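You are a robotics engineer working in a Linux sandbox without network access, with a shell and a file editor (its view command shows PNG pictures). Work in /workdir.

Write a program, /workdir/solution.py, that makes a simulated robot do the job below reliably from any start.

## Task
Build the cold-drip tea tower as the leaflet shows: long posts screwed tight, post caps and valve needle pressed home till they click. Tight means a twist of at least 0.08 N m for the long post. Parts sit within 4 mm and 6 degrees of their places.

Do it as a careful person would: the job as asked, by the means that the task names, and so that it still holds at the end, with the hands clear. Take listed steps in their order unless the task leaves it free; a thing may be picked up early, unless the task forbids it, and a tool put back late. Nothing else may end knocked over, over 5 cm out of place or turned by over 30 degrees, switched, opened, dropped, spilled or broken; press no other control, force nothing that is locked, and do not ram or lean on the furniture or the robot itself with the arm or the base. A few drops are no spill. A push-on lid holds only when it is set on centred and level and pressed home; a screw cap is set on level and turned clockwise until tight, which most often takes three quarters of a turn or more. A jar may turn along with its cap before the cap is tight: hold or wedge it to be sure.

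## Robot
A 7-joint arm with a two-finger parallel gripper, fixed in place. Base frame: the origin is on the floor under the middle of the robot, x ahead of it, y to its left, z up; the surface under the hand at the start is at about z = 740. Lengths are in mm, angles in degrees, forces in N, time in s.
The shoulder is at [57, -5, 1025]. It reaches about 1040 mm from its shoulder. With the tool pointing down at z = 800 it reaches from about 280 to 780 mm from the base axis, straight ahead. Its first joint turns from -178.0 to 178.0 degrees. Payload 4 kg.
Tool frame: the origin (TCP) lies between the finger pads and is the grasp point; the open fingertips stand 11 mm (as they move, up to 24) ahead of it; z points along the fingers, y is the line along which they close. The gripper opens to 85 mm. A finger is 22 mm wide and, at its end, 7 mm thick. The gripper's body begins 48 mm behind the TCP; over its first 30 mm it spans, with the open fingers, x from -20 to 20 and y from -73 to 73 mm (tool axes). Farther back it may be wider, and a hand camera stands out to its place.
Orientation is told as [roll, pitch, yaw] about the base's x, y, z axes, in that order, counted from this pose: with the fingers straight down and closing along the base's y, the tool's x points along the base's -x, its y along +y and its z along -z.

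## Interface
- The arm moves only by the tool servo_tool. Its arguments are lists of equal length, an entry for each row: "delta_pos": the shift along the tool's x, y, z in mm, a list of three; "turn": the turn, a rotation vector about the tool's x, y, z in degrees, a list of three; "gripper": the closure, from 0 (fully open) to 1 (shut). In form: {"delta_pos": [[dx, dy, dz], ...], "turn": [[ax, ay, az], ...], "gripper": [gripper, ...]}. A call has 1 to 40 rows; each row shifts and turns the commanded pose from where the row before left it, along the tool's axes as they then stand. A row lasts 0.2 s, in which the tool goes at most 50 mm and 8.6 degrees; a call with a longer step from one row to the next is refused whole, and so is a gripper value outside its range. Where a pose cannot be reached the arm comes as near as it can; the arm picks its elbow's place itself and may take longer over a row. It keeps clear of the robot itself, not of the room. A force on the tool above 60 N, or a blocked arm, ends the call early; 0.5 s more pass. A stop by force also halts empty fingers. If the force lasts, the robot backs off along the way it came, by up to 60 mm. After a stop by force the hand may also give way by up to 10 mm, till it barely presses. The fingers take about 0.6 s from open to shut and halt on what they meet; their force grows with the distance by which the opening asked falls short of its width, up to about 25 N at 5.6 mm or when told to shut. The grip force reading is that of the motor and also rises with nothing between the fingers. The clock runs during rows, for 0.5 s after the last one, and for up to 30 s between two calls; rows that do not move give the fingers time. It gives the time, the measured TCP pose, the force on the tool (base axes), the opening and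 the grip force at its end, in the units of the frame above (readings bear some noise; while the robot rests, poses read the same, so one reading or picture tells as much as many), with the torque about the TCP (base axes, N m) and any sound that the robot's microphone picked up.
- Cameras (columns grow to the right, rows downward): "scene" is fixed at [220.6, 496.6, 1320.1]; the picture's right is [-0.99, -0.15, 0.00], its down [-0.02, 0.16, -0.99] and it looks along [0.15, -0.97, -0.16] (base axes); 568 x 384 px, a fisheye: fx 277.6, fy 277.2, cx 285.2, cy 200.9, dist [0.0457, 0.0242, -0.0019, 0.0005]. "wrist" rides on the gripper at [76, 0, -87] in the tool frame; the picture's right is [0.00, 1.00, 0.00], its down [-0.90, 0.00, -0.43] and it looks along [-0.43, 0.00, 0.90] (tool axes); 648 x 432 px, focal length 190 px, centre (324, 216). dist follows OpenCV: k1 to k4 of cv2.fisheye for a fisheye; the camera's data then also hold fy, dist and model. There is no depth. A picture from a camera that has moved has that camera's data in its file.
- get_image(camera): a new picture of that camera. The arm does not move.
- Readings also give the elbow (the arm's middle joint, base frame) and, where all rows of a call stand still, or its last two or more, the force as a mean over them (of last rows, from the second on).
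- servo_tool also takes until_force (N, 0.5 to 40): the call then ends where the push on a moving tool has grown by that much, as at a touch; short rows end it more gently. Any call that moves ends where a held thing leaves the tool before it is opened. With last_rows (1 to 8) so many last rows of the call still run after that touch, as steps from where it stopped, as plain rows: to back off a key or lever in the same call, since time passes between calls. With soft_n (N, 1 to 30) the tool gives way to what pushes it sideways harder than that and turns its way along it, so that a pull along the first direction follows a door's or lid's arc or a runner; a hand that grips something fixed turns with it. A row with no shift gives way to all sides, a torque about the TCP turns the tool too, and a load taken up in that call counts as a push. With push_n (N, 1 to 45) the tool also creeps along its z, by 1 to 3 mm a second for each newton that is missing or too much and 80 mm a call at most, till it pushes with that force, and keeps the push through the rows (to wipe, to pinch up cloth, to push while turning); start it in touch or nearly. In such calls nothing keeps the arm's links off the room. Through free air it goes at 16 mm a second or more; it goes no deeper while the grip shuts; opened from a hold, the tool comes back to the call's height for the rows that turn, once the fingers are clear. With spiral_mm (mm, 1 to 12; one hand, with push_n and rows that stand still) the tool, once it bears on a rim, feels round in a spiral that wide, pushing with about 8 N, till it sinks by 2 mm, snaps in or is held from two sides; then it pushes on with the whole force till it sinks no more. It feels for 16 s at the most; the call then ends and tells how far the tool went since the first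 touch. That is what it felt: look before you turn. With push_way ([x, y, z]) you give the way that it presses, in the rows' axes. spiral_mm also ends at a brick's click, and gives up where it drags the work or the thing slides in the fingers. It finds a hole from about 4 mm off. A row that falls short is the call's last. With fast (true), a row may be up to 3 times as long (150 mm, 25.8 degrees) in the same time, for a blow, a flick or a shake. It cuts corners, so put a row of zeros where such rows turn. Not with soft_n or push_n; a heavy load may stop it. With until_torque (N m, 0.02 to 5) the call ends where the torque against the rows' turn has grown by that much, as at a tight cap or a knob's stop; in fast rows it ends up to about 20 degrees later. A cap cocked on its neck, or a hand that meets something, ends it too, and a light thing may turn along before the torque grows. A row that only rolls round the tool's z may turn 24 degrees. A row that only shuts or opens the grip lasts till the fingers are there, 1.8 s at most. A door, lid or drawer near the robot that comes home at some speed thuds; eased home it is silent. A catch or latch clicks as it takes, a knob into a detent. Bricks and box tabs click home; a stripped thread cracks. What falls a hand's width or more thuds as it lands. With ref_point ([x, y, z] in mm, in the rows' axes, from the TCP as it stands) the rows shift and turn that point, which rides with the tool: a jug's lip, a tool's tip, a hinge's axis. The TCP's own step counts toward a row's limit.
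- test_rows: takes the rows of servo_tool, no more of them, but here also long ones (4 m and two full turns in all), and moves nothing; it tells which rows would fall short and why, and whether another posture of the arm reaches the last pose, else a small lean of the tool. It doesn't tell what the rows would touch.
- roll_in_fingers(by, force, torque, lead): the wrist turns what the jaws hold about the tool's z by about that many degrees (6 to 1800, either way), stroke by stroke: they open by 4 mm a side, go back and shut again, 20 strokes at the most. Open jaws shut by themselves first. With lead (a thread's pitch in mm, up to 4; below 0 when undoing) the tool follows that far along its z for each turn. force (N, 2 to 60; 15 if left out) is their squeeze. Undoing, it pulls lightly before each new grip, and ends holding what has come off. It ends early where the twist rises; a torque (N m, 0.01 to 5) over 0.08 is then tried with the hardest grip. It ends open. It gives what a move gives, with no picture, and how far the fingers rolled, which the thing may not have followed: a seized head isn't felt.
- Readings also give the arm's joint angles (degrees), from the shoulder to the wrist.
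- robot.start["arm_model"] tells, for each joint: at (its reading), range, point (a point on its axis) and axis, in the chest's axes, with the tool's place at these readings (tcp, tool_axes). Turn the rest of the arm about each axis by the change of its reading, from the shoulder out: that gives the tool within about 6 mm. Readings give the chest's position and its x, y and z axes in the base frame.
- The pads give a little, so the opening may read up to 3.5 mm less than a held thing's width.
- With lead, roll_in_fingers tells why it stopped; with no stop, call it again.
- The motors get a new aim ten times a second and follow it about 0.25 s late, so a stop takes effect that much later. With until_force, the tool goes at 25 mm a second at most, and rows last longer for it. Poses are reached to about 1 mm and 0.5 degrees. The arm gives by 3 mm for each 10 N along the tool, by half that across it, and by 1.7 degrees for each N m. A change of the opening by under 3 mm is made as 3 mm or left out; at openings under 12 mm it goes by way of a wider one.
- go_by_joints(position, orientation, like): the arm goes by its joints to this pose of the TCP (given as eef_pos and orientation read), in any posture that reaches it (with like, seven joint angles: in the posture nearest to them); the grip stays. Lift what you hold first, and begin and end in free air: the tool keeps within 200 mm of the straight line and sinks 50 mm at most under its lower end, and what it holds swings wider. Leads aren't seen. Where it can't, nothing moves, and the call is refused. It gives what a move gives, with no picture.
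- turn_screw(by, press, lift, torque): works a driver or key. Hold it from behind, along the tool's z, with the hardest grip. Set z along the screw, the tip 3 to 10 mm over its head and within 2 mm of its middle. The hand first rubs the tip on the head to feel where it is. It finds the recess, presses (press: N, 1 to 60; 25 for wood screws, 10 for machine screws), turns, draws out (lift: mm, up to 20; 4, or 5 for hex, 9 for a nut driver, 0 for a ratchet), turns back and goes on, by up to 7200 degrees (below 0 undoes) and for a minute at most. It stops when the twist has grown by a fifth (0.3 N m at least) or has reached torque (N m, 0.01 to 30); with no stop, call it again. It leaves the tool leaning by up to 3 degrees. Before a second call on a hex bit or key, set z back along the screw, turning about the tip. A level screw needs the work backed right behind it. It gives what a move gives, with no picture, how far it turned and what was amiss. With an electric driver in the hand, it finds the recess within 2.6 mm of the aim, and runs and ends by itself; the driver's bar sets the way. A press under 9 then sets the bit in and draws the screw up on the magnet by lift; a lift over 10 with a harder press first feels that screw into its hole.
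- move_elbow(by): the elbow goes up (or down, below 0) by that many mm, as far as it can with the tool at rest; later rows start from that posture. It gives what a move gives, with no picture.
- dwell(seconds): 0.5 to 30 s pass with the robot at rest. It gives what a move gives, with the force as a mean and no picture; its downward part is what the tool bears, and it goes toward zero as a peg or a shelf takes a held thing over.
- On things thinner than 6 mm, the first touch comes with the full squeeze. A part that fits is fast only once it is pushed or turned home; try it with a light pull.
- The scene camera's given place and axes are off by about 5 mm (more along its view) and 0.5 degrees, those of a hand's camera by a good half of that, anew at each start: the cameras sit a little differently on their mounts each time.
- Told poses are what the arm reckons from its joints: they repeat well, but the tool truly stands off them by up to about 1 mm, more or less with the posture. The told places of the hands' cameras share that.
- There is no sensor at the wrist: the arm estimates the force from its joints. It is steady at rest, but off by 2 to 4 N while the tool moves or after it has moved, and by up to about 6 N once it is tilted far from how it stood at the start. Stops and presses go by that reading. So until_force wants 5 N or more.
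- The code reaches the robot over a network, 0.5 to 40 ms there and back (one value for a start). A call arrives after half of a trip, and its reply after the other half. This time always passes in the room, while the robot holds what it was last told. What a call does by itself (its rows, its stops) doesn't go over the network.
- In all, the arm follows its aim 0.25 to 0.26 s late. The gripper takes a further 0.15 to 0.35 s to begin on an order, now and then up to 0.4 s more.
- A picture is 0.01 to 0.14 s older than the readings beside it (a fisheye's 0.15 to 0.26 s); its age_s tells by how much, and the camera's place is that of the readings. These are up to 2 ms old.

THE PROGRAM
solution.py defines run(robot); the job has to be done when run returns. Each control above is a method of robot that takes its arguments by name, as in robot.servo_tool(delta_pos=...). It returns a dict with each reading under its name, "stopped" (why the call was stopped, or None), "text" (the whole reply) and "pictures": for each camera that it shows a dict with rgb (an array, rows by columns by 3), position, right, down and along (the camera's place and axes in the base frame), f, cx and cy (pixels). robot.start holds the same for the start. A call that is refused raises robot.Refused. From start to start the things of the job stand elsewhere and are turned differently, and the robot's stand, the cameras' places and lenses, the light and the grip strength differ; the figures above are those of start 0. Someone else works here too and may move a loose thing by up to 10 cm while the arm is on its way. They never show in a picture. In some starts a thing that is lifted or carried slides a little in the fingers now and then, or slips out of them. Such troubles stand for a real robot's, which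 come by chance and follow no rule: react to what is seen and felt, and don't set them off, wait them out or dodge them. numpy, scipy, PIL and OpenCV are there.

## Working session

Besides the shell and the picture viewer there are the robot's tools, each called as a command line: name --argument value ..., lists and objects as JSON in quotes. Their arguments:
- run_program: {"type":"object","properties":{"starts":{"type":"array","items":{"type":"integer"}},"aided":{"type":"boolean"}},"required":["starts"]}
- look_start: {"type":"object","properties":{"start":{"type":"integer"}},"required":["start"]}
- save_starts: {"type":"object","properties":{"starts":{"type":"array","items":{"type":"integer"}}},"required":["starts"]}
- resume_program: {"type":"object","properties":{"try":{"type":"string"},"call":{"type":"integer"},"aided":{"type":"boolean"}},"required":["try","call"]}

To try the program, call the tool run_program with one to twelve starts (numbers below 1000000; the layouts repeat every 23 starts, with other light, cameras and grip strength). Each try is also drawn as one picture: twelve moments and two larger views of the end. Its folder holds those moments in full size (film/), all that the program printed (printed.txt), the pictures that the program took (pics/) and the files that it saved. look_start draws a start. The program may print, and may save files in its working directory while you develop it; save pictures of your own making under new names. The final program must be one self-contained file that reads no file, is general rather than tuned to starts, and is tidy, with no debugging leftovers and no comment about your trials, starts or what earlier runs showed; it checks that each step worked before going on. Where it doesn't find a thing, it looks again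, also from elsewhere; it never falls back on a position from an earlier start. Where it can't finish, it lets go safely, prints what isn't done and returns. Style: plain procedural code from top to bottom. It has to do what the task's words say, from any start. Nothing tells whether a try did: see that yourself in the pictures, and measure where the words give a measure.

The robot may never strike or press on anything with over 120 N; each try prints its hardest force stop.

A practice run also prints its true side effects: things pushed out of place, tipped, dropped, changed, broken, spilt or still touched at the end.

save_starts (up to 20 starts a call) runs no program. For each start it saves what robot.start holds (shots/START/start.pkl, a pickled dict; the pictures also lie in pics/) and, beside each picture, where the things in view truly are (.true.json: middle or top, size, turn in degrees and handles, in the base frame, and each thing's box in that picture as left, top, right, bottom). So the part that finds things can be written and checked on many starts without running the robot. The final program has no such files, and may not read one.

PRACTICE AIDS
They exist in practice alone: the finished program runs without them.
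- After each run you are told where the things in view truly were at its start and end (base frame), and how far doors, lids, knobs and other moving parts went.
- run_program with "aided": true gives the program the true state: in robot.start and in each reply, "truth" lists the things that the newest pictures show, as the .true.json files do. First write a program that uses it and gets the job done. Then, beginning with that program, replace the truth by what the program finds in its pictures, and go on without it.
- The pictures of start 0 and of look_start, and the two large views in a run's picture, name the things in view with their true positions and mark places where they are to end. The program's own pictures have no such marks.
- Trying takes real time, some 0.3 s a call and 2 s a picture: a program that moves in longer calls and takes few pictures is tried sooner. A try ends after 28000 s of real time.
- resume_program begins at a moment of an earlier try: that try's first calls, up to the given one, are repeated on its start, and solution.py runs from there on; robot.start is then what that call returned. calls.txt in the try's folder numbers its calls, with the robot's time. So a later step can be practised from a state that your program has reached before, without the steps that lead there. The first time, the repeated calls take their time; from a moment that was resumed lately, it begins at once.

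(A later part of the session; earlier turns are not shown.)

```bash
cd /workdir && ls runs | tail -20 && python dev/L.py 062 'in seat|slip|not found|blocked' | cut -c1-220 | head -120
```

```text
058_start144
059_start144
060_start144
061_start139
061_start145
061_start146
061_start147
061_start148
061_start149
061_start150
061_start151
061_start152
061_start153
061_start154
062_start155
062_start156
062_start157
062_start158
062_start159
062_start160
== 062_start155
   0 long post | [60] PRINT Trouble: the long post slipped out of the fingers
   0 long post | [70] in seat? [-0.7 0.14 1.46] 0.14 [0.05 0.08 0.58]
   0 long post | [78] guess long post [341. 205. 764.] 98 0.16
   0 long post | [121] guess long post [345. 208. 763.] 105 0.18
   0 long post | [156] guess long post [370. 155. 761.] 90 0.14
   0 long post | [172] guess long post [548. 619. 827.] 0 0.17
   0 long post | [180] guess long post [566. 604. 827.] 0 0.16
   0 long post | [221] guess long post [504. 559. 827.] 0 0.15
   0 long post | [221] PRINT Trouble: not found: long post
   0 long post |  raise Trouble('not found: ' + ', '.join(missing()))
   0 long post | <run_path>.Trouble: not found: long post
   0 long post | [221] PRINT Stopped: not found: long post
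   0 long post | [221] PRINT Not done: long post, long post, long post, carafe, funnel, ring, leaf glass, filter, spreader, short post, short post, short post, ring, cap, cap, cap, water 
   0 long post | [222] PRINT END done 0 cpu 79 time 396.7 MB 400
== 062_start156
   0 long post | [44] ASIDE leaf glass [ 710.88 -357.4 763.61 56.28 8.68] [399.04 376.64 763.61 14.26 -55.14] 83.7 room 13.69
   2 long post | [143] PRINT Trouble: the long post slipped out of the fingers
   2 long post | [153] in seat? [-0.45 -0.9 2.83] 0.19 [0.12 0.08 0.47]
   2 long post | [161] guess long post [ 510. -131. 846.] 0 0.82
   2 long post | [161] found again [('long post', array([ 510., -131., 846.]), 0, 19, 0.74)]
   2 long post | [171] held [ 0.1 -0.1 0.15 0.01 -0.03 -0. ] 0.12 free [ 0.02 -0.16 24.39 -0. 0.13 -0. ] 0.23
   2 long post | [171] held [ 0.1 -0.1 0.15 0.01 -0.03 -0. ] 0.12 free [ 0.02 -0.16 24.39 -0. 0.13 -0. ] 0.23 SLID
   2 long post | [173] held [-0.05 -0.11 0.01 -0.01 -0.02 -0. ] 0.17 free [-0.03 -0.07 15.98 -0.05 -1.18 -0. ] 0.24
   2 long post | [173] PRINT Trouble: the long post does not sit well in the fingers
   2 long post | [174] held [-0.03 -0.05 0.04 -0.01 -0.03 -0. ] 0.22 free [ 0.03 -0.06 12.6 -0.05 -0.17 -0. ] 0.25
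   2 long post | [176] held [ 0.11 0.23 0.23 -0.04 -0.1 0. ] 0.29 free [ -0.63 0.11 -8.36 -0.11 -11.49 -0. ] 0.65 SLID
   2 long post | [179] short 41.17 [ 0.56 -1.64] [-1.7, -1.9, -9.8] [-0.1, -0.03, 0.14]
   2 long post | [182] short 35.98 [1.09 0.08] [0.9, 1.7, -16.3] [0.03, -0.1, 0.16]
   2 long post | [185] short 39.67 [ 1.85 -0.58] [0.4, -2.5, -9.3] [0.02, 0.08, -0.06]
   2 long post | [188] short 37.57 [ 0.51 -3.8 ] [-0.4, 0.4, -9.8] [-0.32, 0.04, 0.04]
   2 long post | [193] short 27.27 [ 1.01 -5.4 ] [0.3, 1.5, -9.3] [-0.15, -0.05, 0.02]
   2 long post | [213] guess long post [706. -36. 846.] 0 0.55
   2 long post | [213] found again [('long post', array([706., -36., 846.]), 0, -127, 0.57)]
   2 long post | [223] STOP stopped in row 5: the arm was blocked; the commanded pose is now the measured one
   2 long post | [223] PRINT Trouble: the arm was stopped: stopped in row 5: the arm was blocked; the commanded pose is now the measured one
   2 long post | [224] held [ 0.02 0.43 0.07 0.01 -0.12 0. ] 0.39 free [ -0.17 -0.14 1.92 -0.3 -10.68 -0. ] 0.84 SLID
   2 long post | [225] STOP stopped in row 34: the arm was blocked; the commanded pose is now the measured one
   2 long post | [225] PRINT Trouble: the arm was stopped: stopped in row 34: the arm was blocked; the commanded pose is now the measured one
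   2 long post | [226] held [ 0.5 0.04 0.22 -0.09 0.3 -0. ] 0.61 free [ 0.36 0.05 2.34 -0.1 0.29 -0. ] 0.81 SLID
   2 long post | [228] held [ 0.33 0.06 0.21 0.01 -0.11 0. ] 0.18 free [ -0.24 -0.12 15.48 0.01 -10.23 -0. ] 0.37
   2 long post | [228] held [ 0.33 0.06 0.21 0.01 -0.11 0. ] 0.18 free [ -0.24 -0.12 15.48 0.01 -10.23 -0. ] 0.37 SLID
   2 long post | [230] short 40.59 [ 1.64 -0.92] [-2.9, 1.5, -13.7] [-0.31, 0.03, 0.07]
   2 long post | [233] short 40.77 [-0.37 -0.73] [-2.1, -0.1, -12.3] [-0.13, 0.09, 0.11]
   2 long post | [236] short 39.51 [-0.53 -0.5 ] [-1.8, 1.0, -13.6] [0.1, 0.16, 0.01]
   2 long post | [239] short 38.82 [1.13 0.23] [-1.0, 1.4, -12.5] [-0.11, -0.07, 0.04]
   2 long post | [242] short 38.25 [-1.07 -1.28] [-3.1, 1.6, -12.1] [-0.27, 0.02, 0.05]
   2 long post | [262] guess long post [670. -73. 858.] 6 0.61
   2 long post | [262] found again [('long post', array([670., -73., 858.]), 6, 73, 0.61)]
   2 long post | [272] STOP stopped in row 5: the arm was blocked; the commanded pose is now the measured one
   2 long post | [272] PRINT Trouble: the arm was stopped: stopped in row 5: the arm was blocked; the commanded pose is now the measured one
   2 long post | [273] held [-0.1 0. -0.11 -0.07 0.05 -0. ] 0.26 free [ -0.4 -0.22 2.2 0.19 -15.32 0. ] 0.86 SLID
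   2 long post | [274] STOP stopped in row 40: the arm was blocked; the commanded pose is now the measured one
   2 long post | [274] PRINT Trouble: the arm was stopped: stopped in row 40: the arm was blocked; the commanded pose is now the measured one
   2 long post | [275] held [-0.18 0.41 -0.11 0.06 0.1 -0. ] 0.25 free [ 0.03 -0.06 12.95 -0.02 -5.73 0. ] 0.57 SLID
   2 long post | [276] STOP stopped in row 6: the arm was blocked; the commanded pose is now the measured one
   2 long post | [276] PRINT Trouble: the arm was stopped: stopped in row 6: the arm was blocked; the commanded pose is now the measured one
   2 long post | [277] held [-0.17 0.01 -0.02 0.03 -0.05 -0. ] 0.48 free [-0.15 -0.02 -4.94 -0.28 -2.16 0. ] 0.63 SLID
   2 long post | [278] STOP stopped in row 10: the arm was blocked; the commanded pose is now the measured one
   2 long post | [278] PRINT Trouble: the arm was stopped: stopped in row 10: the arm was blocked; the commanded pose is now the measured one
   2 long post | <run_path>.Trouble: the arm was stopped: stopped in row 10: the arm was blocked; the commanded pose is now the measured one
   2 long post | [278] PRINT Stopped: the arm was stopped: stopped in row 10: the arm was blocked; the commanded pose is now the measured one
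   2 long post | [278] PRINT Not done: long post, carafe, funnel, ring, leaf glass, filter, spreader, short post, short post, short post, ring, cap, cap, cap, water glass, needle, ice gri
   2 long post | [279] held [ 0.34 0.08 0.06 0.05 -0.2 -0. ] 0.27 free [-0.03 0.08 -1.36 -0.72 -4.83 0. ] 0.73 SLID
   2 long post | [280] STOP stopped in row 6: the arm was blocked; the commanded pose is now the measured one
   2 long post | [280] PRINT Trouble: the arm was stopped: stopped in row 6: the arm was blocked; the commanded pose is now the measured one
   2 long post | [285] PRINT END done 2 cpu 70 time 659.0 MB 345
== 062_start157
   1 long post | [82] PRINT Trouble: the long post slipped out of the fingers
   1 long post | [91] in seat? [ 0.07 -0.03 3.28] 0.84 [0.8 0.02 0.62]
   1 long post | [91] found again [('long post', array([479., 150., 848.]), 0, 173, 0.84)]
   2 long post | [124] NOTE slid to 7.8
   2 long post | [133] short 7.92 [-1.06 -2.31] [-1.8, -1.8, 0.6] [-0.08, 0.15, 0.01]
   2 long post | [138] held [ 0.11 -0.03 0.06 0.05 0. 0. ] 0.5 free [-0.05 -0.05 -2.5 0.05 0.25 0. ] 0.56 SLID
   2 long post | [141] short 18.2 [ 0.52 -0.22] [0.9, 0.3, 0.8] [-0.08, 0.36, -0.04]
   2 long post | [147] short 17.8 [0.92 0.42] [1.0, -0.2, -1.3] [-0.01, 0.3, 0.21]
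   2 long post | [154] short 10.81 [-1.99 -1.25] [-1.9, -0.3, 0.2] [-0.02, 0.01, 0.23]
   3 carafe | [189] PRINT Trouble: the carafe slipped out of the fingers
   3 carafe | [198] in seat? [-0.02 -0.71 0.48] 0.57 [0.45 0. 0.77]
   3 carafe | [206] guess carafe [539. 114. 804.] 0 0.81
   3 carafe | [206] found again [('carafe', array([539., 114., 803.]), 0, 148, 0.8)]
   3 carafe | [206] ASIDE carafe [539.27 114.22 764.24 -0.32 0.2 ] [746. 0. 740. 0. 0.] 0.0 room 3.09
   4 funnel | [262] PRINT Trouble: the funnel slipped out of the fingers
   4 funnel | [271] in seat? [-0.58 -0.21 -0.07] 0.82 [0.98 0.34 0.44]
   4 funnel | [271] found again [('funnel', array([537., 114., 843.]), 0, 150, 0.82)]
   4 funnel | [271] ASIDE funnel [537.07 113.9 834.93 -0. 0. ] [726. 0. 740. 0. 0.] 0.0 room 5.0
   4 funnel | [313] seated [0.46 0.28] 0.51 off seat [-0.65 3.47]
   5 ring | [327] held [ 0.18 0.05 0.17 0. -0.18 0.23] 0.32 free [ 0.27 0.14 4.43 -0.45 -0.2 -0.07] 0.88 SLID
   6 leaf glass | [353] PRINT Trouble: the leaf glass slipped out of the fingers
   6 leaf glass | [362] in seat? [ 0.05 0.06 -0.11] 0.69 [0. 0. 0.]
   6 leaf glass | [405] guess leaf glass [254. 505. 776.] 0 0.17
   6 leaf glass | [466] guess leaf glass [757. 139. 813.] 38 0.16
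   6 leaf glass | [490] guess leaf glass [727. 390. 797.] 86 0.14
   6 leaf glass | [490] PRINT Trouble: not found: leaf glass
   6 leaf glass |  raise Trouble('not found: ' + ', '.join(missing()))
   6 leaf glass | <run_path>.Trouble: not found: leaf glass
   6 leaf glass | [490] PRINT Stopped: not found: leaf glass
   6 leaf glass | [490] PRINT Not done: leaf glass, filter, spreader, short post, short post, short post, ring, cap, cap, cap, water glass, needle, ice grid, lid
   6 leaf glass | [491] PRINT END done 6 cpu 122 time 1073.3 MB 373
== 062_start158
   0 long post | [57] PRINT Trouble: the long post slipped out of the fingers
   0 long post | [58] STOP stopped in row 6: the held thing left the tool; the commanded pose is now the measured one
   0 long post | [58] PRINT Trouble: the arm was stopped: stopped in row 6: the held thing left the tool; the commanded pose is now the measured one
   0 long post | [67] in seat? [ 0.09 -0.23 1.2 ] 0.12 [0.04 0.05 0.62]
   0 long post | [75] guess long post [385. 226. 849.] 0 0.61
   0 long post | [75] found again [('long post', array([385., 226., 849.]), 0, -13, 0.57)]
   0 long post | [88] tower [-0.51 -0.81 0.07 -0.01 -0. -0.05] 0.15
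   0 long post | [96] tight goal [30. -1.34]
   0 long post | [98] STOP stopped in row 8: the force on the tool passed its limit at 60 N (the readings are from after the stop); the commanded pose is now the measured one
   0 long post | [98] PRINT Trouble: the arm was stopped: stopped in row 8: the force on the tool passed its limit at 60 N (the readings are from after the stop); the commanded pose is no
   0 long post | [99] held [ 0.22 -0.3 0.11 0.17 0.14 -0. ] 0.51 free [ 0.01 0. 1.41 0.43 0.23 -0. ] 0.6 SLID
   0 long post | [101] held [-0.21 0.17 -0.19 -0.06 0.01 0. ] 0.35 free [ 0.06 0.5 -7.67 -0.19 2.97 0. ] 0.57 SLID
   0 long post | [107] short 20.21 [-0.02 -0.63] [-0.8, 0.2, 0.5] [-0.24, -0.09, 0.07]
   0 long post | [113] short 20.2 [0.13 0.51] [-0.4, -0.2, -1.2] [-0.17, -0.01, 0.07]
   0 long post | [119] short 20.31 [-0.17 0.18] [-0.8, -0.4, -0.3] [-0.04, -0.13, -0.12]
   0 long post | [125] short 20.21 [0.09 0.22] [1.4, 2.6, 0.4] [-0.51, 0.19, 0.08]
   0 long post | [131] short 20.3 [0.63 0.06] [3.4, -0.5, -0.4] [-0.1, 0.45, -0.08]
   0 long post | [151] guess long post [478. 517. 779.] 90 0.73
   0 long post | [151] found again [('long post', array([478., 517., 778.]), 90, -11, 0.7)]
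   0 long post | [162] held [ 0.12 0.15 0.13 0.01 -0.03 -0. ] 0.15 free [ 0.15 0.12 24.66 -0.03 -0.44 -0. ] 0.25
```

```bash
cd /workdir && cat src/c_move.py
```

```text
# ---------------------------------------------------------------- room for the arm

SHOULDER = np.array([60.0, 0.0, 1024.8])
UPPER_ARM, FOREARM, HAND = 420.8, 314.3, 309.5
DOWN = np.diag([1.0, -1.0, -1.0])
UNTURNED = np.diag([-1.0, 1.0, -1.0])
CORNERS = np.array([(x, y, z) for x in (-1, 1) for y in (-1, 1) for z in (-1, 1)])
MOUNT = pose_of([76.35, 0, -86.0], np.array([[0, 1, 0], [-0.9026, 0, -0.4305], [-0.4305, 0, 0.9026]]).T)


class Trouble(Exception):
    """A step did not go as planned."""


def bearing(point):
    return np.degrees(np.arctan2(point[1], point[0] - SHOULDER[0]))


def facing(point, turn=0.0, tilt=0.0):
    """The tool's axes over a point: turn 0 has the camera on the far side, tilt leans the fingers toward it."""
    return turn_by([0, 0, bearing(point) + turn]) @ DOWN @ turn_by([0, tilt, 0])


def arm_terms(tool):
    """A tool pose as bearing, radius, height, turn of the wrist and lean; these blend into smooth paths."""
    point = tool[:3, 3]
    rotation = turn_by([0, 0, -bearing(point)]) @ tool[:3, :3] @ DOWN
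    lean = unit(np.cross(UP, rotation[:, 2])) * np.degrees(np.arccos(np.clip(rotation[2, 2], -1, 1)))
    turn = yaw_of(turn_by(-lean) @ rotation)
    return np.r_[bearing(point), np.linalg.norm((point - SHOULDER)[:2]), point[2], turn, lean[:2]]


def tools_from(terms):
    terms = np.atleast_2d(terms)
    about = turn_by(terms[:, :1] * UP)
    tools = np.tile(np.eye(4), (len(terms), 1, 1))
    tools[:, :3, :3] = about @ turn_by(np.c_[terms[:, 4:], 0 * terms[:, 0]]) @ turn_by(terms[:, 3:4] * UP) @ DOWN
    tools[:, :3, 3] = about[:, :, 0] * terms[:, 1:2] + [SHOULDER[0], 0, 0] + terms[:, 2:3] * UP
    return tools


def arm_for(tools):
    """For each tool pose, with the elbow up: elbow, wrist, joint angles, and how much reach is to spare.

    Reach counts as used up also where the wrist gets nearly straight, since the arm then loses its sideways aim.
    """
    wrist = tools[:, :3, 3] - HAND * tools[:, :3, 2]
    x, y, z = (wrist - SHOULDER).T
    far = np.linalg.norm(wrist - SHOULDER, axis=1)
    upper = np.arctan2(np.hypot(x, y), z) - np.arccos(np.clip((UPPER_ARM ** 2 - FOREARM ** 2 + far ** 2) / (2 * far * UPPER_ARM), -1, 1))
    bend = np.arccos(np.clip((far ** 2 - UPPER_ARM ** 2 - FOREARM ** 2) / (2 * UPPER_ARM * FOREARM), -1, 1))
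    forearm = Rotation.from_euler('ZY', np.c_[np.arctan2(y, x), upper + bend]).as_matrix()
    hand = forearm.transpose(0, 2, 1) @ tools[:, :3, :3]
    joints = np.degrees(np.c_[np.arctan2(y, x), upper, 0 * x, bend, -np.arctan2(hand[:, 1, 2], hand[:, 0, 2]),
                              np.arccos(np.clip(hand[:, 2, 2], -1, 1)), np.arctan2(hand[:, 2, 1], hand[:, 2, 0])])
    straight = np.minimum(joints[:, 5] - 15, np.hypot(joints[:, 1], joints[:, 5]) - 30)
    spare = np.min([far - 255, 724 - far, 3 * (112 - joints[:, 5]), 3 * straight, 120 - abs(joints[:, 4]), 4 * (joints[:, 1] + 2)], axis=0)
    return SimpleNamespace(elbow=wrist - FOREARM * forearm[:, :, 2], wrist=wrist, joints=joints, spare=spare)


def box_points(low, high, gap):
    grid = np.stack(np.meshgrid(*[np.linspace(a, b, int((b - a) / gap) + 2) for a, b in zip(low, high)]), -1).reshape(-1, 3)
    return grid[(np.isclose(grid, low) | np.isclose(grid, high)).any(1)]


@cache
def shape_points(name, gap=8.0):
    points = []
    for piece in SHAPES[name]:
        for z in np.linspace(piece.z0, piece.z1, int((piece.z1 - piece.z0) / gap) + 2 if piece.r0 else 0):
            radius = np.interp(z, [piece.z0, piece.z1], [piece.r0, piece.r1])
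            angle = np.linspace(0, 2 * np.pi, int(2 * np.pi * radius / gap) + 6, endpoint=False)
            points.append(np.c_[piece.at + radius * np.c_[np.cos(angle), np.sin(angle)], z + 0 * angle])
    return np.concatenate(points)


@cache
def hand_points(opening, gap=9.0):
    """Points all over the hand and its camera, in the tool's frame."""
    boxes = list(gripper_boxes(opening)) + [((57, -17, -120), (102, 17, -79)), ((30, -9, -128), (70, 9, -97)),
                                            ((-61, -19, -122), (-28, 19, -79)), ((30, -47, -172), (85, 47, -140))]
    return np.concatenate([box_points(low, high, gap if high[2] > -85 else 1.6 * gap) for low, high in boxes])


def distance_to_shape(shape, points):
    x, y, z = np.moveaxis(points, -1, 0)
    nearest = np.full(z.shape, np.inf)
    for piece in shape:
        if piece.r0:
            radius = np.hypot(x - piece.at[0], y - piece.at[1])
            side = radius - np.interp(z, [piece.z0, piece.z1], [piece.r0, piece.r1])
            side = np.maximum(side, piece.bore - radius) if piece.bore else side
            height = np.maximum(piece.z0 - z, z - piece.z1)
            nearest = np.minimum(nearest, np.hypot(np.maximum(side, 0), np.maximum(height, 0)) + np.minimum(np.maximum(side, height), 0))
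    return nearest


def distance_to(thing, points):
    local = (points - thing.pose[:3, 3]) @ thing.pose[:3, :3]
    if thing.name not in SHAPES:
        beyond = abs(local) - thing.half_size
        return np.linalg.norm(np.maximum(beyond, 0), axis=-1) + np.minimum(beyond.max(-1), 0)
    return distance_to_shape(SHAPES[thing.name], local)


def bounds_of(thing):
    points = carried(thing.pose, shape_points(thing.name) if thing.name in SHAPES else CORNERS * thing.half_size)
    return points.min(0), points.max(0)


def room(tools, points, obstacles, enough=30.0):
    """The free room round the arm, and round the points that ride on the tool, at each of the tool's poses."""
    arm = arm_for(tools)
    ends = np.stack([np.tile(SHOULDER, (len(tools), 1)), arm.elbow, arm.wrist, tools[:, :3, 3] - 170 * tools[:, :3, 2]], 1)
    along = np.linspace(0, 1, 12)[:, None]
    clouds = [((1 - along) * ends[:, k, None] + along * ends[:, k + 1, None], thickness) for k, thickness in enumerate((65, 60, 47))]
    clouds.append((points @ tools[:, :3, :3].transpose(0, 2, 1) + tools[:, None, :3, 3], 0))
    bounds = np.array([bounds_of(thing) for thing in obstacles]).reshape(-1, 2, 3)
    free = np.full(len(tools), enough)
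    for cloud, thickness in clouds:
        axes = np.ascontiguousarray(cloud.reshape(-1, 3).T)
        lows, highs = bounds[:, 0] - enough - thickness, bounds[:, 1] + enough + thickness
        for k in np.flatnonzero(((lows < axes.max(1)) & (highs > axes.min(1))).all(1)):
            near = np.flatnonzero(((axes > lows[k, :, None]) & (axes < highs[k, :, None])).all(0))
            np.minimum.at(free, near // cloud.shape[1], distance_to(obstacles[k], axes[:, near].T) - thickness)
    return free


def missing():
    counts = {name: count - sum(thing.name == name for thing in state.things) for name, count in KIT.items()}
    return {name: count for name, count in counts.items() if count > 0}


def safe_height():
    """The height over which the hand clears all loose parts, also a missing one that stands on something."""
    return TABLE + max([112] + [height_of(name) + 35 for name in missing()])


def obstacles_but(*spared):
    return [thing for thing in state.things + state.fixtures
            if thing is not state.held and not any(thing is other for other in spared)]


def blend(first, last, step=25.0):
    """Tool poses on the way between two sets of arm terms, about a step apart."""
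    change = abs(last - first)
    length = max(np.linalg.norm([np.radians(change[0]) * max(first[1], last[1]), *change[1:3]]),
                 5.6 * (abs(last[0] + last[3] - first[0] - first[3]) + np.linalg.norm(change[4:])))
    return tools_from(np.linspace(first, last, int(length / step) + 2)[1:])


def raised(terms, height):
    """The terms at another height, drawn in or pushed out as far as the reach asks."""
    options = np.tile(terms, (61, 1))
    options[:, 1] += np.r_[0, np.outer(np.arange(5, 155, 5), [-1, 1]).ravel()]
    options[:, 2] = height
    return options[np.argmax(arm_for(tools_from(options)).spare > 0)]


def riding_points():
    """Points all over the hand and its load, in the tool's frame."""
    points = hand_points(state.opening, 14.0)
    return np.r_[points, carried(state.in_hand, shape_points(state.held.name, 12.0))] if state.held else points


def plan_route(start, goal):
    """Up, across and down, no higher than it takes to keep the hand and its load well clear."""
    points, obstacles = riding_points(), obstacles_but() + state.maybe_there
    ends = room(tools_from([start, goal]), points, obstacles)
    if ends[1] < 2: note('  tight goal', ends)  # dev
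    if ends[1] < -3:
        raise Trouble('something stands where the hand should go')
    least_spare = min(-8, arm_for(tools_from(start)).spare[0] - 3)

    def clear(first, last, wanted):
        tools = blend(first, last)
        return arm_for(tools).spare.min() > least_spare and room(tools, points, obstacles).min() >= wanted

    def high(terms):
        return carried(tools_from(terms)[0], points)[:, 2].min() > safe_height() - 4

    def straight_up(terms, wanted):
        stops = [terms]
        for height in np.arange(terms[2] + 30, 1280, 30):
            higher = raised(terms, height)
            if not clear(stops[-1], higher, wanted):
                break
            stops.append(higher)
        return stops

    def aslant(terms, wanted):
        random = np.random.default_rng(0)
        options = terms + random.uniform([-16, -150, 30, 0, 0, 0], [16, 150, 280, 0, 0, 0], (80, 6))
        options[:, 4:] *= random.uniform(0, 1, (80, 1))
        return list(itertools.islice((option for option in options if high(option) and clear(terms, option, wanted)), 6))

    for wanted, straight in ((25, True), (12, True), (12, False), (4, True), (4, False)):
        stops = []
        for terms, free in zip((start, goal), ends):
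            least = min(wanted, free - 1.5)
            above = straight_up(terms, least)[int(free < wanted):] + ([] if straight else aslant(terms, least))
            stops.append(list(filter(high, above)))
        pairs = [(a, b) for a in stops[0] for b in stops[1] if abs(a[2] - b[2]) <= 15 or a is stops[0][0] or b is stops[1][0] or not straight]
        for first, last in sorted(pairs, key=lambda pair: pair[0][2] + pair[1][2])[:150]:
            if clear(first, last, wanted):
                return [start, first, last, goal]
    raise Trouble('there is no clear way for the arm')


# ---------------------------------------------------------------- moving

def take(reply):
    state.reply = reply
    rotation = Rotation.from_euler('xyz', reply['orientation'], degrees=True).as_matrix() @ UNTURNED
    state.tool = pose_of(reply['eef_pos'], rotation)
    state.opening = reply['gripper_width']
    state.clicks += any('heard' in line and 'snap' in line for line in reply['text'].splitlines())
    heard(reply)  # dev
    return reply


def held_pose():
    return state.tool @ state.in_hand


def let_go_of():
    part = state.held
    part.pose, state.held = held_pose(), None
    return part


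def forget(thing):
    """Marks a thing as missing; the search for it will begin where it was last."""
    state.things = [other for other in state.things if other is not thing]
    state.last_seen = thing.pose


def check_hold(width):
    """Checks that the fingers still hold the part at the width that they had; a post may have slid down to its pin."""
    part = state.held
    if 'left the tool' in (state.reply['stopped'] or '') or state.opening < 3:
        forget(let_go_of())
        raise Trouble(f'the {part.name} slipped out of the fingers')
    if state.opening < width - 4:
        tips = carried(np.linalg.inv(state.in_hand), finger_reach(width) * UP)[2]
        slides = [piece.z0 + 2 - tips for piece in SHAPES[part.name] if piece.z0 > tips and 2 * piece.r0 < state.opening + 3]
        state.in_hand = state.in_hand @ pose_of(-min(slides, default=0) * UP)
        note('NOTE slid to', state.opening)


def follow(tools, settle=0, **guard):
    """Takes the tool through the poses, one row each. Tells whether it got to the end without a stop."""
    tools = np.array([state.tool, *tools] + [tools[-1]] * settle)
    steps = np.linalg.inv(tools[:-1]) @ tools[1:]
    for first in range(0, len(steps), 40):
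        rows, width = steps[first:first + 40], state.opening
        reply = take(state.robot.servo_tool(delta_pos=rows[:, :3, 3].tolist(), turn=turn_of(rows[:, :3, :3]).tolist(),
                                            gripper=[state.closure] * len(rows), **guard))
        if state.held:
            check_hold(width)
        if reply['stopped']:
            return False
    return True


def line_to(goal, step):
    shift, turn = goal[:3, 3] - state.tool[:3, 3], turn_of(goal[:3, :3] @ state.tool[:3, :3].T)
    count = int(max(np.linalg.norm(shift) / step, np.linalg.norm(turn) / min(8, step))) + 1
    return [pose_of(state.tool[:3, 3] + part * shift, turn_by(part * turn) @ state.tool[:3, :3])
            for part in np.linspace(0, 1, count + 1)[1:]]


def follow_far(tools, **guard):
    """Follows a long way. The elbow is put up where it swings so far aside that it comes low or a joint might swing over."""
    nearly_straight = arm_for(np.array(tools)).joints[:, 5].min() < 33
    rows = 5 if nearly_straight else 7 if min(lean_of(tool) for tool in tools) < 150 else len(tools)
    for first in range(0, len(tools), rows):
        if not follow(tools[first:first + rows], settle=1, **guard):
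            return False
        aside = arm_for(state.tool[None]).elbow[0] - state.reply['elbow']
        joints = state.reply['joint angles']
        allowed = 40 if joints[5] < 26 else 100 if state.reply['elbow'][2] < 1230 or abs(joints[2]) > 45 else np.inf
        if np.linalg.norm(aside) > allowed:
            take(state.robot.move_elbow(by=aside[2] + 10))
            note('  elbow', aside, arm_for(state.tool[None]).elbow[0] - state.reply['elbow'], joints, state.reply['joint angles'])
    return True


def go_through(tools):
    """Moves through free air."""
    if not follow_far(tools):
        raise Trouble('the arm was stopped: ' + state.reply['stopped'])
    if np.linalg.norm((state.tool - tools[-1])[:3, 3]) > 20:
        raise Trouble('the arm fell short of its goal')


def move(goal, step=20.0):
    go_through(line_to(goal, step))


def move_by(shift, step=20.0):
    move(shifted(state.tool, shift), step)


def feel_to(goal, force=6.0, step=1.5):
    """Moves slowly toward the goal till the tool meets something. Tells whether it did."""
    return not follow(line_to(goal, step), until_force=force)


def go_by_joints(tool, like=None):
    """Goes to the pose in a posture like the given one, or else in the posture that all plans assume."""
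    orientation = Rotation.from_matrix(tool[:3, :3] @ UNTURNED).as_euler('xyz', degrees=True)
    like = like or arm_for(tool[None]).joints[0].tolist()
    take(state.robot.go_by_joints(position=tool[:3, 3].tolist(), orientation=orientation.tolist(), like=like))
    if state.held:
        check_hold(state.opening)


def route_to(goal):
    """The tool's poses along a clear way to the goal."""
    start = arm_terms(state.tool)
    last_joint = state.reply['joint angles'][6]
    start[3] = last_joint + wrapped(start[3] - last_joint)
    stops = plan_route(start, arm_terms(goal))
    return [tool for first, last in zip(stops, stops[1:]) if first is not last
            for tool in blend(first, last, 30.0 if state.held else 44.0)]


def untwist_arm():
    """Brings back a shoulder or wrist that has swung over to its other side.

    High up, with the upper arm upright and the hand almost in line with the forearm, both turn round within little room.
    """
    note('UNTWIST', state.reply['joint angles'])
    drawn_in, ahead, bent_down, bent_up = tools_from([[bearing(state.tool[:3, 3]), 400, 1200, 0, 0, 0], [0, 400, 1200, 0, 0, 0],
                                                      [0, 620, 1240, 0, 0, -63], [0, 645, 1400, 0, 0, -95]])
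    follow(route_to(drawn_in)[:40])
    try:
        for tool in (drawn_in, bent_down):
            go_by_joints(tool, state.reply['joint angles'])
        tool, bend = (bent_down, 15) if state.reply['joint angles'][5] > 0 else (bent_up, -15)
        go_by_joints(tool, [0, 5, 0, 96, 0, bend, 0])
    except state.robot.Refused as refusal:
        print('Trouble:', refusal)
    move(ahead)


def travel(goal, opening=None):
    """Goes to the goal by a clear way, and there opens the fingers if asked."""
    if state.reply['joint angles'][1] < -8 or state.reply['joint angles'][5] < 0:
        untwist_arm()
    go_through(route_to(goal))
    if opening is not None:
        set_opening(opening)


def set_opening(opening):
    state.closure = float(np.clip(1 - opening / 85, 0, 1))
    follow([state.tool])


def look():
    """A picture from the wrist; the camera's place also tells the tool's more finely than the readings do."""
    view = view_of(state.robot.get_image(camera='wrist')['pictures']['wrist'], None, state.opening)
    view.tool = state.tool = view.told @ np.linalg.inv(MOUNT)
    return view


def box(name, pose, half_size):
    return SimpleNamespace(name=name, pose=pose, half_size=np.array(half_size, float))


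def begin(robot):
    state.robot, state.mount, state.closure = robot, np.zeros(7), 0.0
    state.things, state.held, state.clicks, state.done, state.setbacks = [], None, 0, 0, 0
    state.first_views, state.maybe_there = [], []
    state.fixtures = [box('table', pose_of([600, 0, TABLE - 50]), [2000, 2000, 50])]
    take(robot.start)


def straighten_arm():
    """Brings the arm into the posture that all plans assume: elbow up and last joint in the middle of its range."""
    move_by([0, 0, max(1050 - state.tool[2, 3], 0)])
    take(state.robot.move_elbow(by=300))
    go_by_joints(tools_from(raised(arm_terms(state.tool) * [1, 1, 1, 0, 0, 0], 1050))[0])
```

```bash
cd /workdir && cat src/h_run.py; cat dev/z_dev.py
```

```text
# ---------------------------------------------------------------- the job

def step_of(name, bearer, height, depth, over=0, left=0, place=None):
    """A step of the leaflet. The part's foot ends at the height over the table and passes its seat's rim
    at the depth over that; over is how high it comes in, and left what remains to be screwed or pressed."""
    return SimpleNamespace(name=name, bearer=bearer, height=height, depth=depth, over=over or depth + 16, left=left, place=place,
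                           hidden=name in ('ring', 'spreader', 'lid', *SPOUTED))


STEPS = ([step_of('long post', 'base', 24, 11, left=3, place=k) for k in range(3)]
         + [step_of('carafe', 'base', 24, 5), step_of('funnel', 'carafe', 95, 7), step_of('ring', 'long post', 158, 28),
            step_of('leaf glass', 'ring', 118.3, 45, over=75), step_of('filter', 'leaf glass', 133, 57),
            step_of('spreader', 'leaf glass', 183.3, 7, over=38)]
         + [step_of('short post', 'long post', 173, 13, place=k) for k in range(3)]
         + [step_of('ring', 'short post', 239, 25)]
         + [step_of('cap', 'short post', 254, 10, left=5, place=k) for k in range(3)]
         + [step_of('water glass', 'ring', 216, 29, over=66), step_of('needle', 'water glass', 219, 11, over=103, left=5),
            step_of('ice grid', 'water glass', 258, 79), step_of('lid', 'water glass', 303, 22, over=45)])


def lift_off(part, way):
    note('  way', AX(part.pose), 'merit', way.merit, 'open', way.opening, 'tilt', lean_of(DOWN4 @ way.hold), 'terms', arm_terms(grip_on(part, way)))
    take_hold(part, way)
    move_by([0, 0, 12], 6.0)
    move_by([0, 0, way.rise - 12])
    if part.name in RACKED:
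        measure_in_hand(look())


def free_spots(part, tilt):
    """Poses for the part at a tilt on open stretches of the table within easy reach, the best first."""
    near, far, right, _ = state.area
    places = plane(np.arange(near + 40, far, 20.0), np.arange(right + 90, 480, 20.0), TABLE + 10).reshape(-1, 3)
    own = [*middle_of(part.name, part.pose)[:2], TABLE + 10]
    places = np.r_[places, [own]]
    radius = np.linalg.norm((places - SHOULDER)[:, :2], axis=1)
    handy = (radius > 300) & (radius < 690) & (np.linalg.norm((places - state.base.pose[:3, 3])[:, :2], axis=1) > 170)
    places, radius, spots = places[handy], radius[handy], []
    for turn in range(0, 360, 30) if tilt else [0]:
        headings = np.radians(bearing(places.T) + turn)
        along = np.linspace(-0.5, 0.5, 5)[:, None, None] * height_of(part.name) * np.sin(np.radians(tilt))
        axes = places + along * np.c_[np.cos(headings), np.sin(headings), 0 * headings]
        gaps = [distance_to(thing, axes + z * UP) for thing in obstacles_but(part, state.fixtures[0]) for z in (0, 130)]
        gap = np.min(gaps + [axes[..., 0] - near], (0, 1)) - radius_of(part.name)
        merit = np.where(gap > 14, np.minimum(gap, 90) - 0.08 * abs(radius - 480) - 0.1 * abs(turn - 180), -np.inf)
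        merit += 100 * (places == own).all(1) * (tilt == 0)
        for _ in range(5 if tilt else 14):
            k = merit.argmax()
            if merit[k] > -np.inf:
                spots.append((merit[k], resting(part.name, *places[k, :2], tilt, np.degrees(headings[k]) if tilt else yaw_of(part.pose))))
                merit[np.linalg.norm(places - places[k], axis=1) < 55] = -np.inf
    return [spot for _, spot in sorted(spots, key=lambda pair: -pair[0])]


def halts_of(part):
    """The tilts at which a part may be put down on its way. A disc that is left steeply on its edge tips upright."""
    if part.name in DISCS:
        return 0, 72
    if part.name in RACKED + SPOUTED and lean_of(part.pose) > 45:
        return [tilt for tilt in RESTS[part.name] if 0 < tilt < 110]
    return [tilt for tilt in RESTS[part.name] if tilt < 110]


def leads_on(name, spot, step, later):
    """Tells whether a part that is left at the spot can go on to its seat, or at least be stood up."""
    upright = resting(name, *middle_of(name, spot)[:2], 0, 0)
    onward = plan_carry(name, upright if name in DISCS else spot, planned_seat(step), step.over, later)
    if not onward and lean_of(spot) > 45 and name in ('filter', 'ice grid', 'carafe', 'cap'):
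        onward = plan_carry(name, spot, upright, 20, later)
    return bool(onward and onward.room > 8)


def put_aside(part, tilts, suits=lambda spot: True):
    """Moves a part to an open spot that suits, at the first of the tilts that can be reached. Tells whether it did."""
    takes, options = {}, []
    for tilt in tilts:
        for spot in free_spots(part, tilt):
            way = abs(spot - part.pose).max() > 5 and plan_carry(part.name, part.pose, spot, 20, obstacles_but(part), takes)
            if way and suits(spot):
                options.append((way, spot))
                if way.merit > 6 or len(options) > 4:
                    break
        if options:
            way, spot = max(options, key=lambda option: option[0].merit)
            note('ASIDE', part.name, AX(part.pose), AX(spot), lean_of(spot), 'room', way.room)
            lift_off(part, way)
            set_down(spot)
            return True
    return False


def put_ready(part, step, later):
    """Moves a part to where it can go on to its seat when the later things stand. Tells whether it did."""
    return put_aside(part, halts_of(part), lambda spot: leads_on(part.name, spot, step, later))


def bring_into_open(part):
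    return put_aside(part, [min(RESTS[part.name], key=lambda tilt: abs(tilt - lean_of(part.pose)))])


def make_room_round(part):
    """Moves away the nearest loose neighbour of a part. Tells whether it did."""
    points = carried(part.pose, shape_points(part.name))
    loose = [thing for thing in state.things if not thing.built and thing is not part and distance_to(thing, points).min() < 70]
    return any(bring_into_open(thing) for thing in sorted(loose, key=lambda thing: distance_to(thing, points).min()))


def push_free(part):
    """Pushes a lying rod along its axis till the fingers can get round it. Tells whether it did."""
    if part.name not in RACKED or lean_of(part.pose) < 80:
        return False
    things, rod = obstacles_but(part), carried(part.pose, shape_points(part.name))
    for way, sense in itertools.product(range(40, 200, 30), (0, 180)):
        axes = turn_by([0, 0, heading_of(part.pose) + sense])
        shifts, goal = np.outer(np.linspace(0, way, 10), axes[:, 0]), shifted(part.pose, way * axes[:, 0])
        on_table = state.area[0] + 30 < (rod + shifts[-1])[:, 0].min()
        if not on_table or min(distance_to(thing, rod + shifts[:, None]).min() for thing in things) < -4:
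            continue
        if not plan_carry(part.name, goal, goal, 20, things):
            continue
        for tilt, aside, turn in itertools.product((0, 20, -20, 35, -35), (0, 4, -4, 7, -7, 10, -10), (90, -90)):
            x, y, _ = middle_of(part.name, part.pose) + axes @ [-height_of(part.name) / 2 - 20, aside, 0]
            tips = pose_of([x, y, TABLE + 3 + 0.2 * abs(tilt)], axes @ turn_by([0, 0, turn]) @ DOWN @ turn_by([0, tilt, 0]))
            start = tips @ pose_of(-finger_reach(0) * UP)
            tools = np.array([shifted(start, shift + z * UP) for shift in shifts for z in (0, 50, 110)])
            arm = arm_for(tools)
            if arm.spare.min() > 0 and abs(arm.joints[:, 6]).max() < 150 and room(tools, hand_points(0), things).min() > 1.5:
                note('PUSH', AX(part.pose), way, sense, tilt, aside, turn)
                travel(shifted(start, 110 * UP), 0)
                if not feel_to(start, 9, 4.0):
                    feel_to(shifted(start, shifts[-1]), 9, 3.0)
                move_by(-4 * axes[:, 0] + 110 * UP, 10.0)
                forget(part)
                return True
    return False


def clear_the_way():
    """Moves aside the loose parts that could not be taken to their seats when their turn comes."""
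    ahead = STEPS[state.done:]
    for k, step in enumerate(ahead):
        if step.place in (None, 2) and step.name not in RACKED:
            for part in [thing for thing in state.things if thing.name == step.name and not thing.built]:
                later = [thing for thing in obstacles_but(part) if thing.name not in KIT or thing.built or thing.name in [s.name for s in ahead[k:]]]
                later += [SimpleNamespace(name=s.name, pose=planned_seat(s)) for s in ahead[:k]]
                way = plan_carry(part.name, part.pose, planned_seat(step), step.over, later)
                if (not way or way.room < 5) and put_ready(part, step, later) and missing():
                    return


def on_tower(part):
    return np.linalg.norm((middle_of(part.name, part.pose) - state.base.pose[:3, 3])[:2]) < 115


def fetch(step):
    """Picks up the handiest part for the step, or the one that has fallen on the tower.

    A part that lies awkwardly is first put down in a better way.
    """
    parts, options = [part for part in state.things if part.name == step.name and not part.built], []
    parts = list(filter(on_tower, parts)) or parts
    for part in sorted(parts, key=lambda part: lean_of(part.pose)):
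        way = plan_carry(part.name, part.pose, seat_of(step), step.over, obstacles_but(part))
        if way:
            options.append((part, way))
            if way.merit > 12:
                break
    if options:
        part, way = max(options, key=lambda option: option[1].merit)
        if step.hidden:
            sight_seat(step, part, way.hold)
        lift_off(part, way)
    elif not any(put_ready(part, step, obstacles_but(part)) or bring_into_open(part) or push_free(part) or make_room_round(part)
                 for part in parts):
        for part in parts:
            forget(part)
        raise Trouble(f'the {step.name} is out of reach')


def put_back():
    """Sets the held part down where it was taken, or else on a free spot."""
    part = state.held
    measure_in_hand(look(), True)
    spots = [spot for tilt in halts_of(part) for spot in free_spots(part, tilt)]
    for above, spot in itertools.product((0, 10), [part.pose] * (not on_tower(part)) + spots):
        if plan_leave(part.name, shifted(spot, above * UP), state.in_hand, 30, obstacles_but(), margin=-1.5)[0] > -np.inf:
            return set_down(spot)
    raise Trouble(f'there is no place to put the {part.name} down')


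def screw_in(step):
    """Screws the held post tight; for that it has to be held by its shaft and from straight above."""
    part = state.held
    if lean_of(state.tool) < 178 or state.opening < 12:
        draw_back(release())
        part.pose = shifted(seat_of(step), [0, 0, step.left])
        way = plan_take(part.name, part.pose, hold_of(part.name, 0), obstacles_but(part))
        if way.merit == -np.inf:
            raise Trouble('the hand has no room to turn the post')
        take_hold(part, way)
    state.held, part.pose = None, seat_of(step)
    screw_tight()
    draw_back(part)


def press_home(part, clicks):
    """Presses the held cap or needle till one more click is heard, if need be with the fingertips."""
    press(16, 32)
    draw_back(release())
    for force in (36, 40):
        if state.clicks == clicks:
            press_with_fingertips(part, force)
    if state.clicks == clicks:
        raise Trouble(f'the {part.name} did not click')


def do_step(step):
    if state.held:
        put_back()
    for _ in range(4):
        if missing():
            find_again(step.name, seat_of(step))
        if not state.held:
            clear_the_way()
        if not state.held and not missing():
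            fetch(step)
    part, clicks = state.held, state.clicks
    if not part:
        raise Trouble(f'the {step.name} cannot be taken')
    set_in(step)
    if step.name == 'long post':
        screw_in(step)
    elif step.left:
        press_home(part, clicks)
    else:
        if step.name not in SNUG:
            centre_in_seat(step)
        draw_back(release())
    check_seated(part, step)


def build(robot):
    """Does the steps in their order; after a setback the step is begun anew."""
    while state.done < len(STEPS):
        if not state.setbacks: checkpoint(); note('STEP', state.done, STEPS[state.done].name)  # dev
        try:
            do_step(STEPS[state.done])
            state.done, state.setbacks = state.done + 1, 0
        except (Trouble, robot.Refused) as trouble:
            print('Trouble:', trouble)
            if state.setbacks == len(LIKED_TURNS) - 1 or str(trouble).startswith('not found'):
                raise
            state.setbacks += 1


def stand_clear(robot):
    """Sets down whatever is still held, if need be right below, and lifts the hand clear of the work."""
    def lower_and_release():
        feel_to(shifted(state.tool, [0, 0, TABLE - state.tool[2, 3]]), 6, 5.0)
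        draw_back(release())

    def lift_hand():
        terms = arm_terms(state.tool)
        move(tools_from(raised(terms, max(terms[2] + 30, 1000)))[0])

    for action in (put_back, lower_and_release, lift_hand):
        try:
            if state.held or action is lift_hand:
                action()
        except (Trouble, robot.Refused) as trouble:
            print('Trouble:', trouble)


def run(robot):
    begin(robot)
    try:
        if not restore():  # dev
            straighten_arm()
            survey()
        build(robot)
    except Exception as trouble:
        note(__import__('traceback').format_exc())
        print('Stopped:', trouble)
        print('Not done:', ', '.join(step.name for step in STEPS[state.done:]))
    stand_clear(robot)


import pickle, base64, zlib, time
np.set_printoptions(precision=2, suppress=True, linewidth=200)
DOWN4 = pose_of(rotation=DOWN)
CALLS = [0]
RESUME = None
def P6(p): return np.r_[p[:3,3],turn_of(p[:3,:3])]
def AX(p): return np.r_[p[:3,3],np.degrees(p[:2,2])]
def note(*a):
    with open('log.txt', 'a') as f: _print('[%d]' % CALLS[0], *[round(float(x), 2) if isinstance(x, (float, np.floating)) else x for x in a], file=f)
_print = print
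def print(*a):
    note('PRINT', *a); _print(*a)
def heard(reply):
    if reply is getattr(state, 'last_heard', None): return
    state.last_heard = reply
    for l in reply.get('text', '').split('\n'):
        if 'sound' in l or 'heard' in l or 'click' in l or 'thud' in l: note('    SOUND', l[:200])
    if reply.get('stopped') and 'as much as was asked' not in reply['stopped']: note('    STOP', reply['stopped'][:200])
class Counting:
    def __init__(s, r): s.r = r; s.start = r.start; s.Refused = r.Refused
    def __getattr__(s, n):
        f = getattr(s.r, n)
        def g(**k):
            CALLS[0] += 1
            forced = n == 'servo_tool' and sabotage(k)
            q = f(**k)
            if forced: q = dict(q, stopped='FORCED: the held thing left the tool')
            if n != 'get_image':
                with open('moves.txt', 'a') as m: _print(CALLS[0], n, len(k.get('turn', ())), q['time_s'], q['eef_pos'], q['orientation'], 'J', q['joint angles'], 'E', q['elbow'], 'F', q['wrist_force'], q['gripper_width'], q['stopped'],
                                                         [l for l in q['text'].split('\n') if 'short' in l or 'reach' in l], file=m)
            if 'truth' in q: TRUTH.append((CALLS[0], q['truth']))
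            return q
        return g
TRUTH = []
DROP_RATE, DROP_SALT, DROP_STEPS = 0.0, 0, None
SAB = dict(step=-1, wait=None, count=0)
LOW = dict(step=-1)
def sabotage_low(k):
    import sys
    f = sys._getframe(); names = []
    while f: names.append(f.f_code.co_name); f = f.f_back
    if not state.held or 'set_in' not in names or 'lower' not in names: return False
    if LOW['step'] != state.done:
        rng = np.random.default_rng([int(state.base.pose[0, 3] // 7), state.done, DROP_SALT])
        LOW.update(step=state.done, count=0, rng=rng, wait=rng.integers(3, 6) if rng.random() < -DROP_RATE and (DROP_STEPS is None or state.done in DROP_STEPS) else None)
    LOW['count'] += 1
    if LOW['wait'] is None or LOW['count'] < LOW['wait']: return False
    LOW['wait'] = None
    row = LOW['rng'].integers(0, max(1, len(k['gripper']) // 2))
    for key in ('delta_pos', 'turn'): k[key] = k[key][:row] + [[0, 0, 0]] * 4
    k['gripper'] = [1.0 if i < row else max(0, 1 - (GRIPS[state.held.name][1] + 5) / 85) for i in range(len(k['turn']))]
    k.pop('until_force', None)
    return True
def sabotage(k):
    if DROP_RATE < 0: return sabotage_low(k)
    if not state.held or state.closure < 1 or 'until_force' in k: SAB['count'] = 0; return False
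    if SAB['step'] != state.done:
        rng = np.random.default_rng([int(state.base.pose[0, 3] // 7), state.done, DROP_SALT])
        armed = rng.random() < DROP_RATE and (DROP_STEPS is None or state.done in DROP_STEPS)
        SAB.update(step=state.done, wait=(2 if rng.random() < .92 else 3) if armed else None, rng=rng)
    SAB['count'] += 1
    n = len(k['gripper'])
    if SAB['wait'] is None or SAB['count'] < SAB['wait'] or n < 4: return False
    row = min(n - 2, SAB['rng'].integers(2, 6)) if SAB['wait'] == 2 else SAB['rng'].integers(1, max(2, n - 4))
    SAB['wait'] = None
    for key in ('delta_pos', 'turn'): k[key] = k[key][:row + 2] + [[0, 0, 0]] * 2
    k['gripper'] = [1.0 if i < row - 1 else max(0, 1 - (GRIPS[state.held.name][1] + 6) / 85) for i in range(len(k['turn']))]
    return True
RECORDS = []
def record(guess, views):
    RECORDS.append(dict(name=guess.name, at=pose_of(middle_of(guess.name, guess.pose)), guess=guess, views=[(v.told, v.told_f, v.centre, v.opening) for v in views], call=CALLS[0],
                        things=pickle.loads(pickle.dumps(state.things)), fixtures=list(state.fixtures), truth=[]))
    pickle.dump((RECORDS, state.mount, state.table_hue, state.area), open('drops.pkl', 'wb'))
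    note('  guess', guess.name, middle_of(guess.name, guess.pose).round(), round(lean_of(guess.pose)), guess.likeness)
def checkpoint():
    d = {k: v for k, v in vars(state).items() if k not in ('robot', 'reply', 'options', 'last_heard', 'tool', 'opening', 'first_views')}
    pickle.dump((CALLS[0], d), open('ck_%02d.pkl' % state.done, 'wb'))
def restore():
    if RESUME is None: return False
    CALLS[0], d = pickle.loads(zlib.decompress(base64.b64decode(RESUME)))
    vars(state).update(d)
    pass  # EXTRA
    return True
_run = run
def run(robot):
    t = time.process_time()
    try: _run(Counting(robot))
    finally:
        if TRUTH: pickle.dump(TRUTH, open('truth.pkl', 'wb'))
        print('END done', state.done, 'cpu %.0f' % (time.process_time() - t), 'time', state.reply['time_s'], 'MB', __import__('resource').getrusage(0).ru_maxrss // 1024)
```

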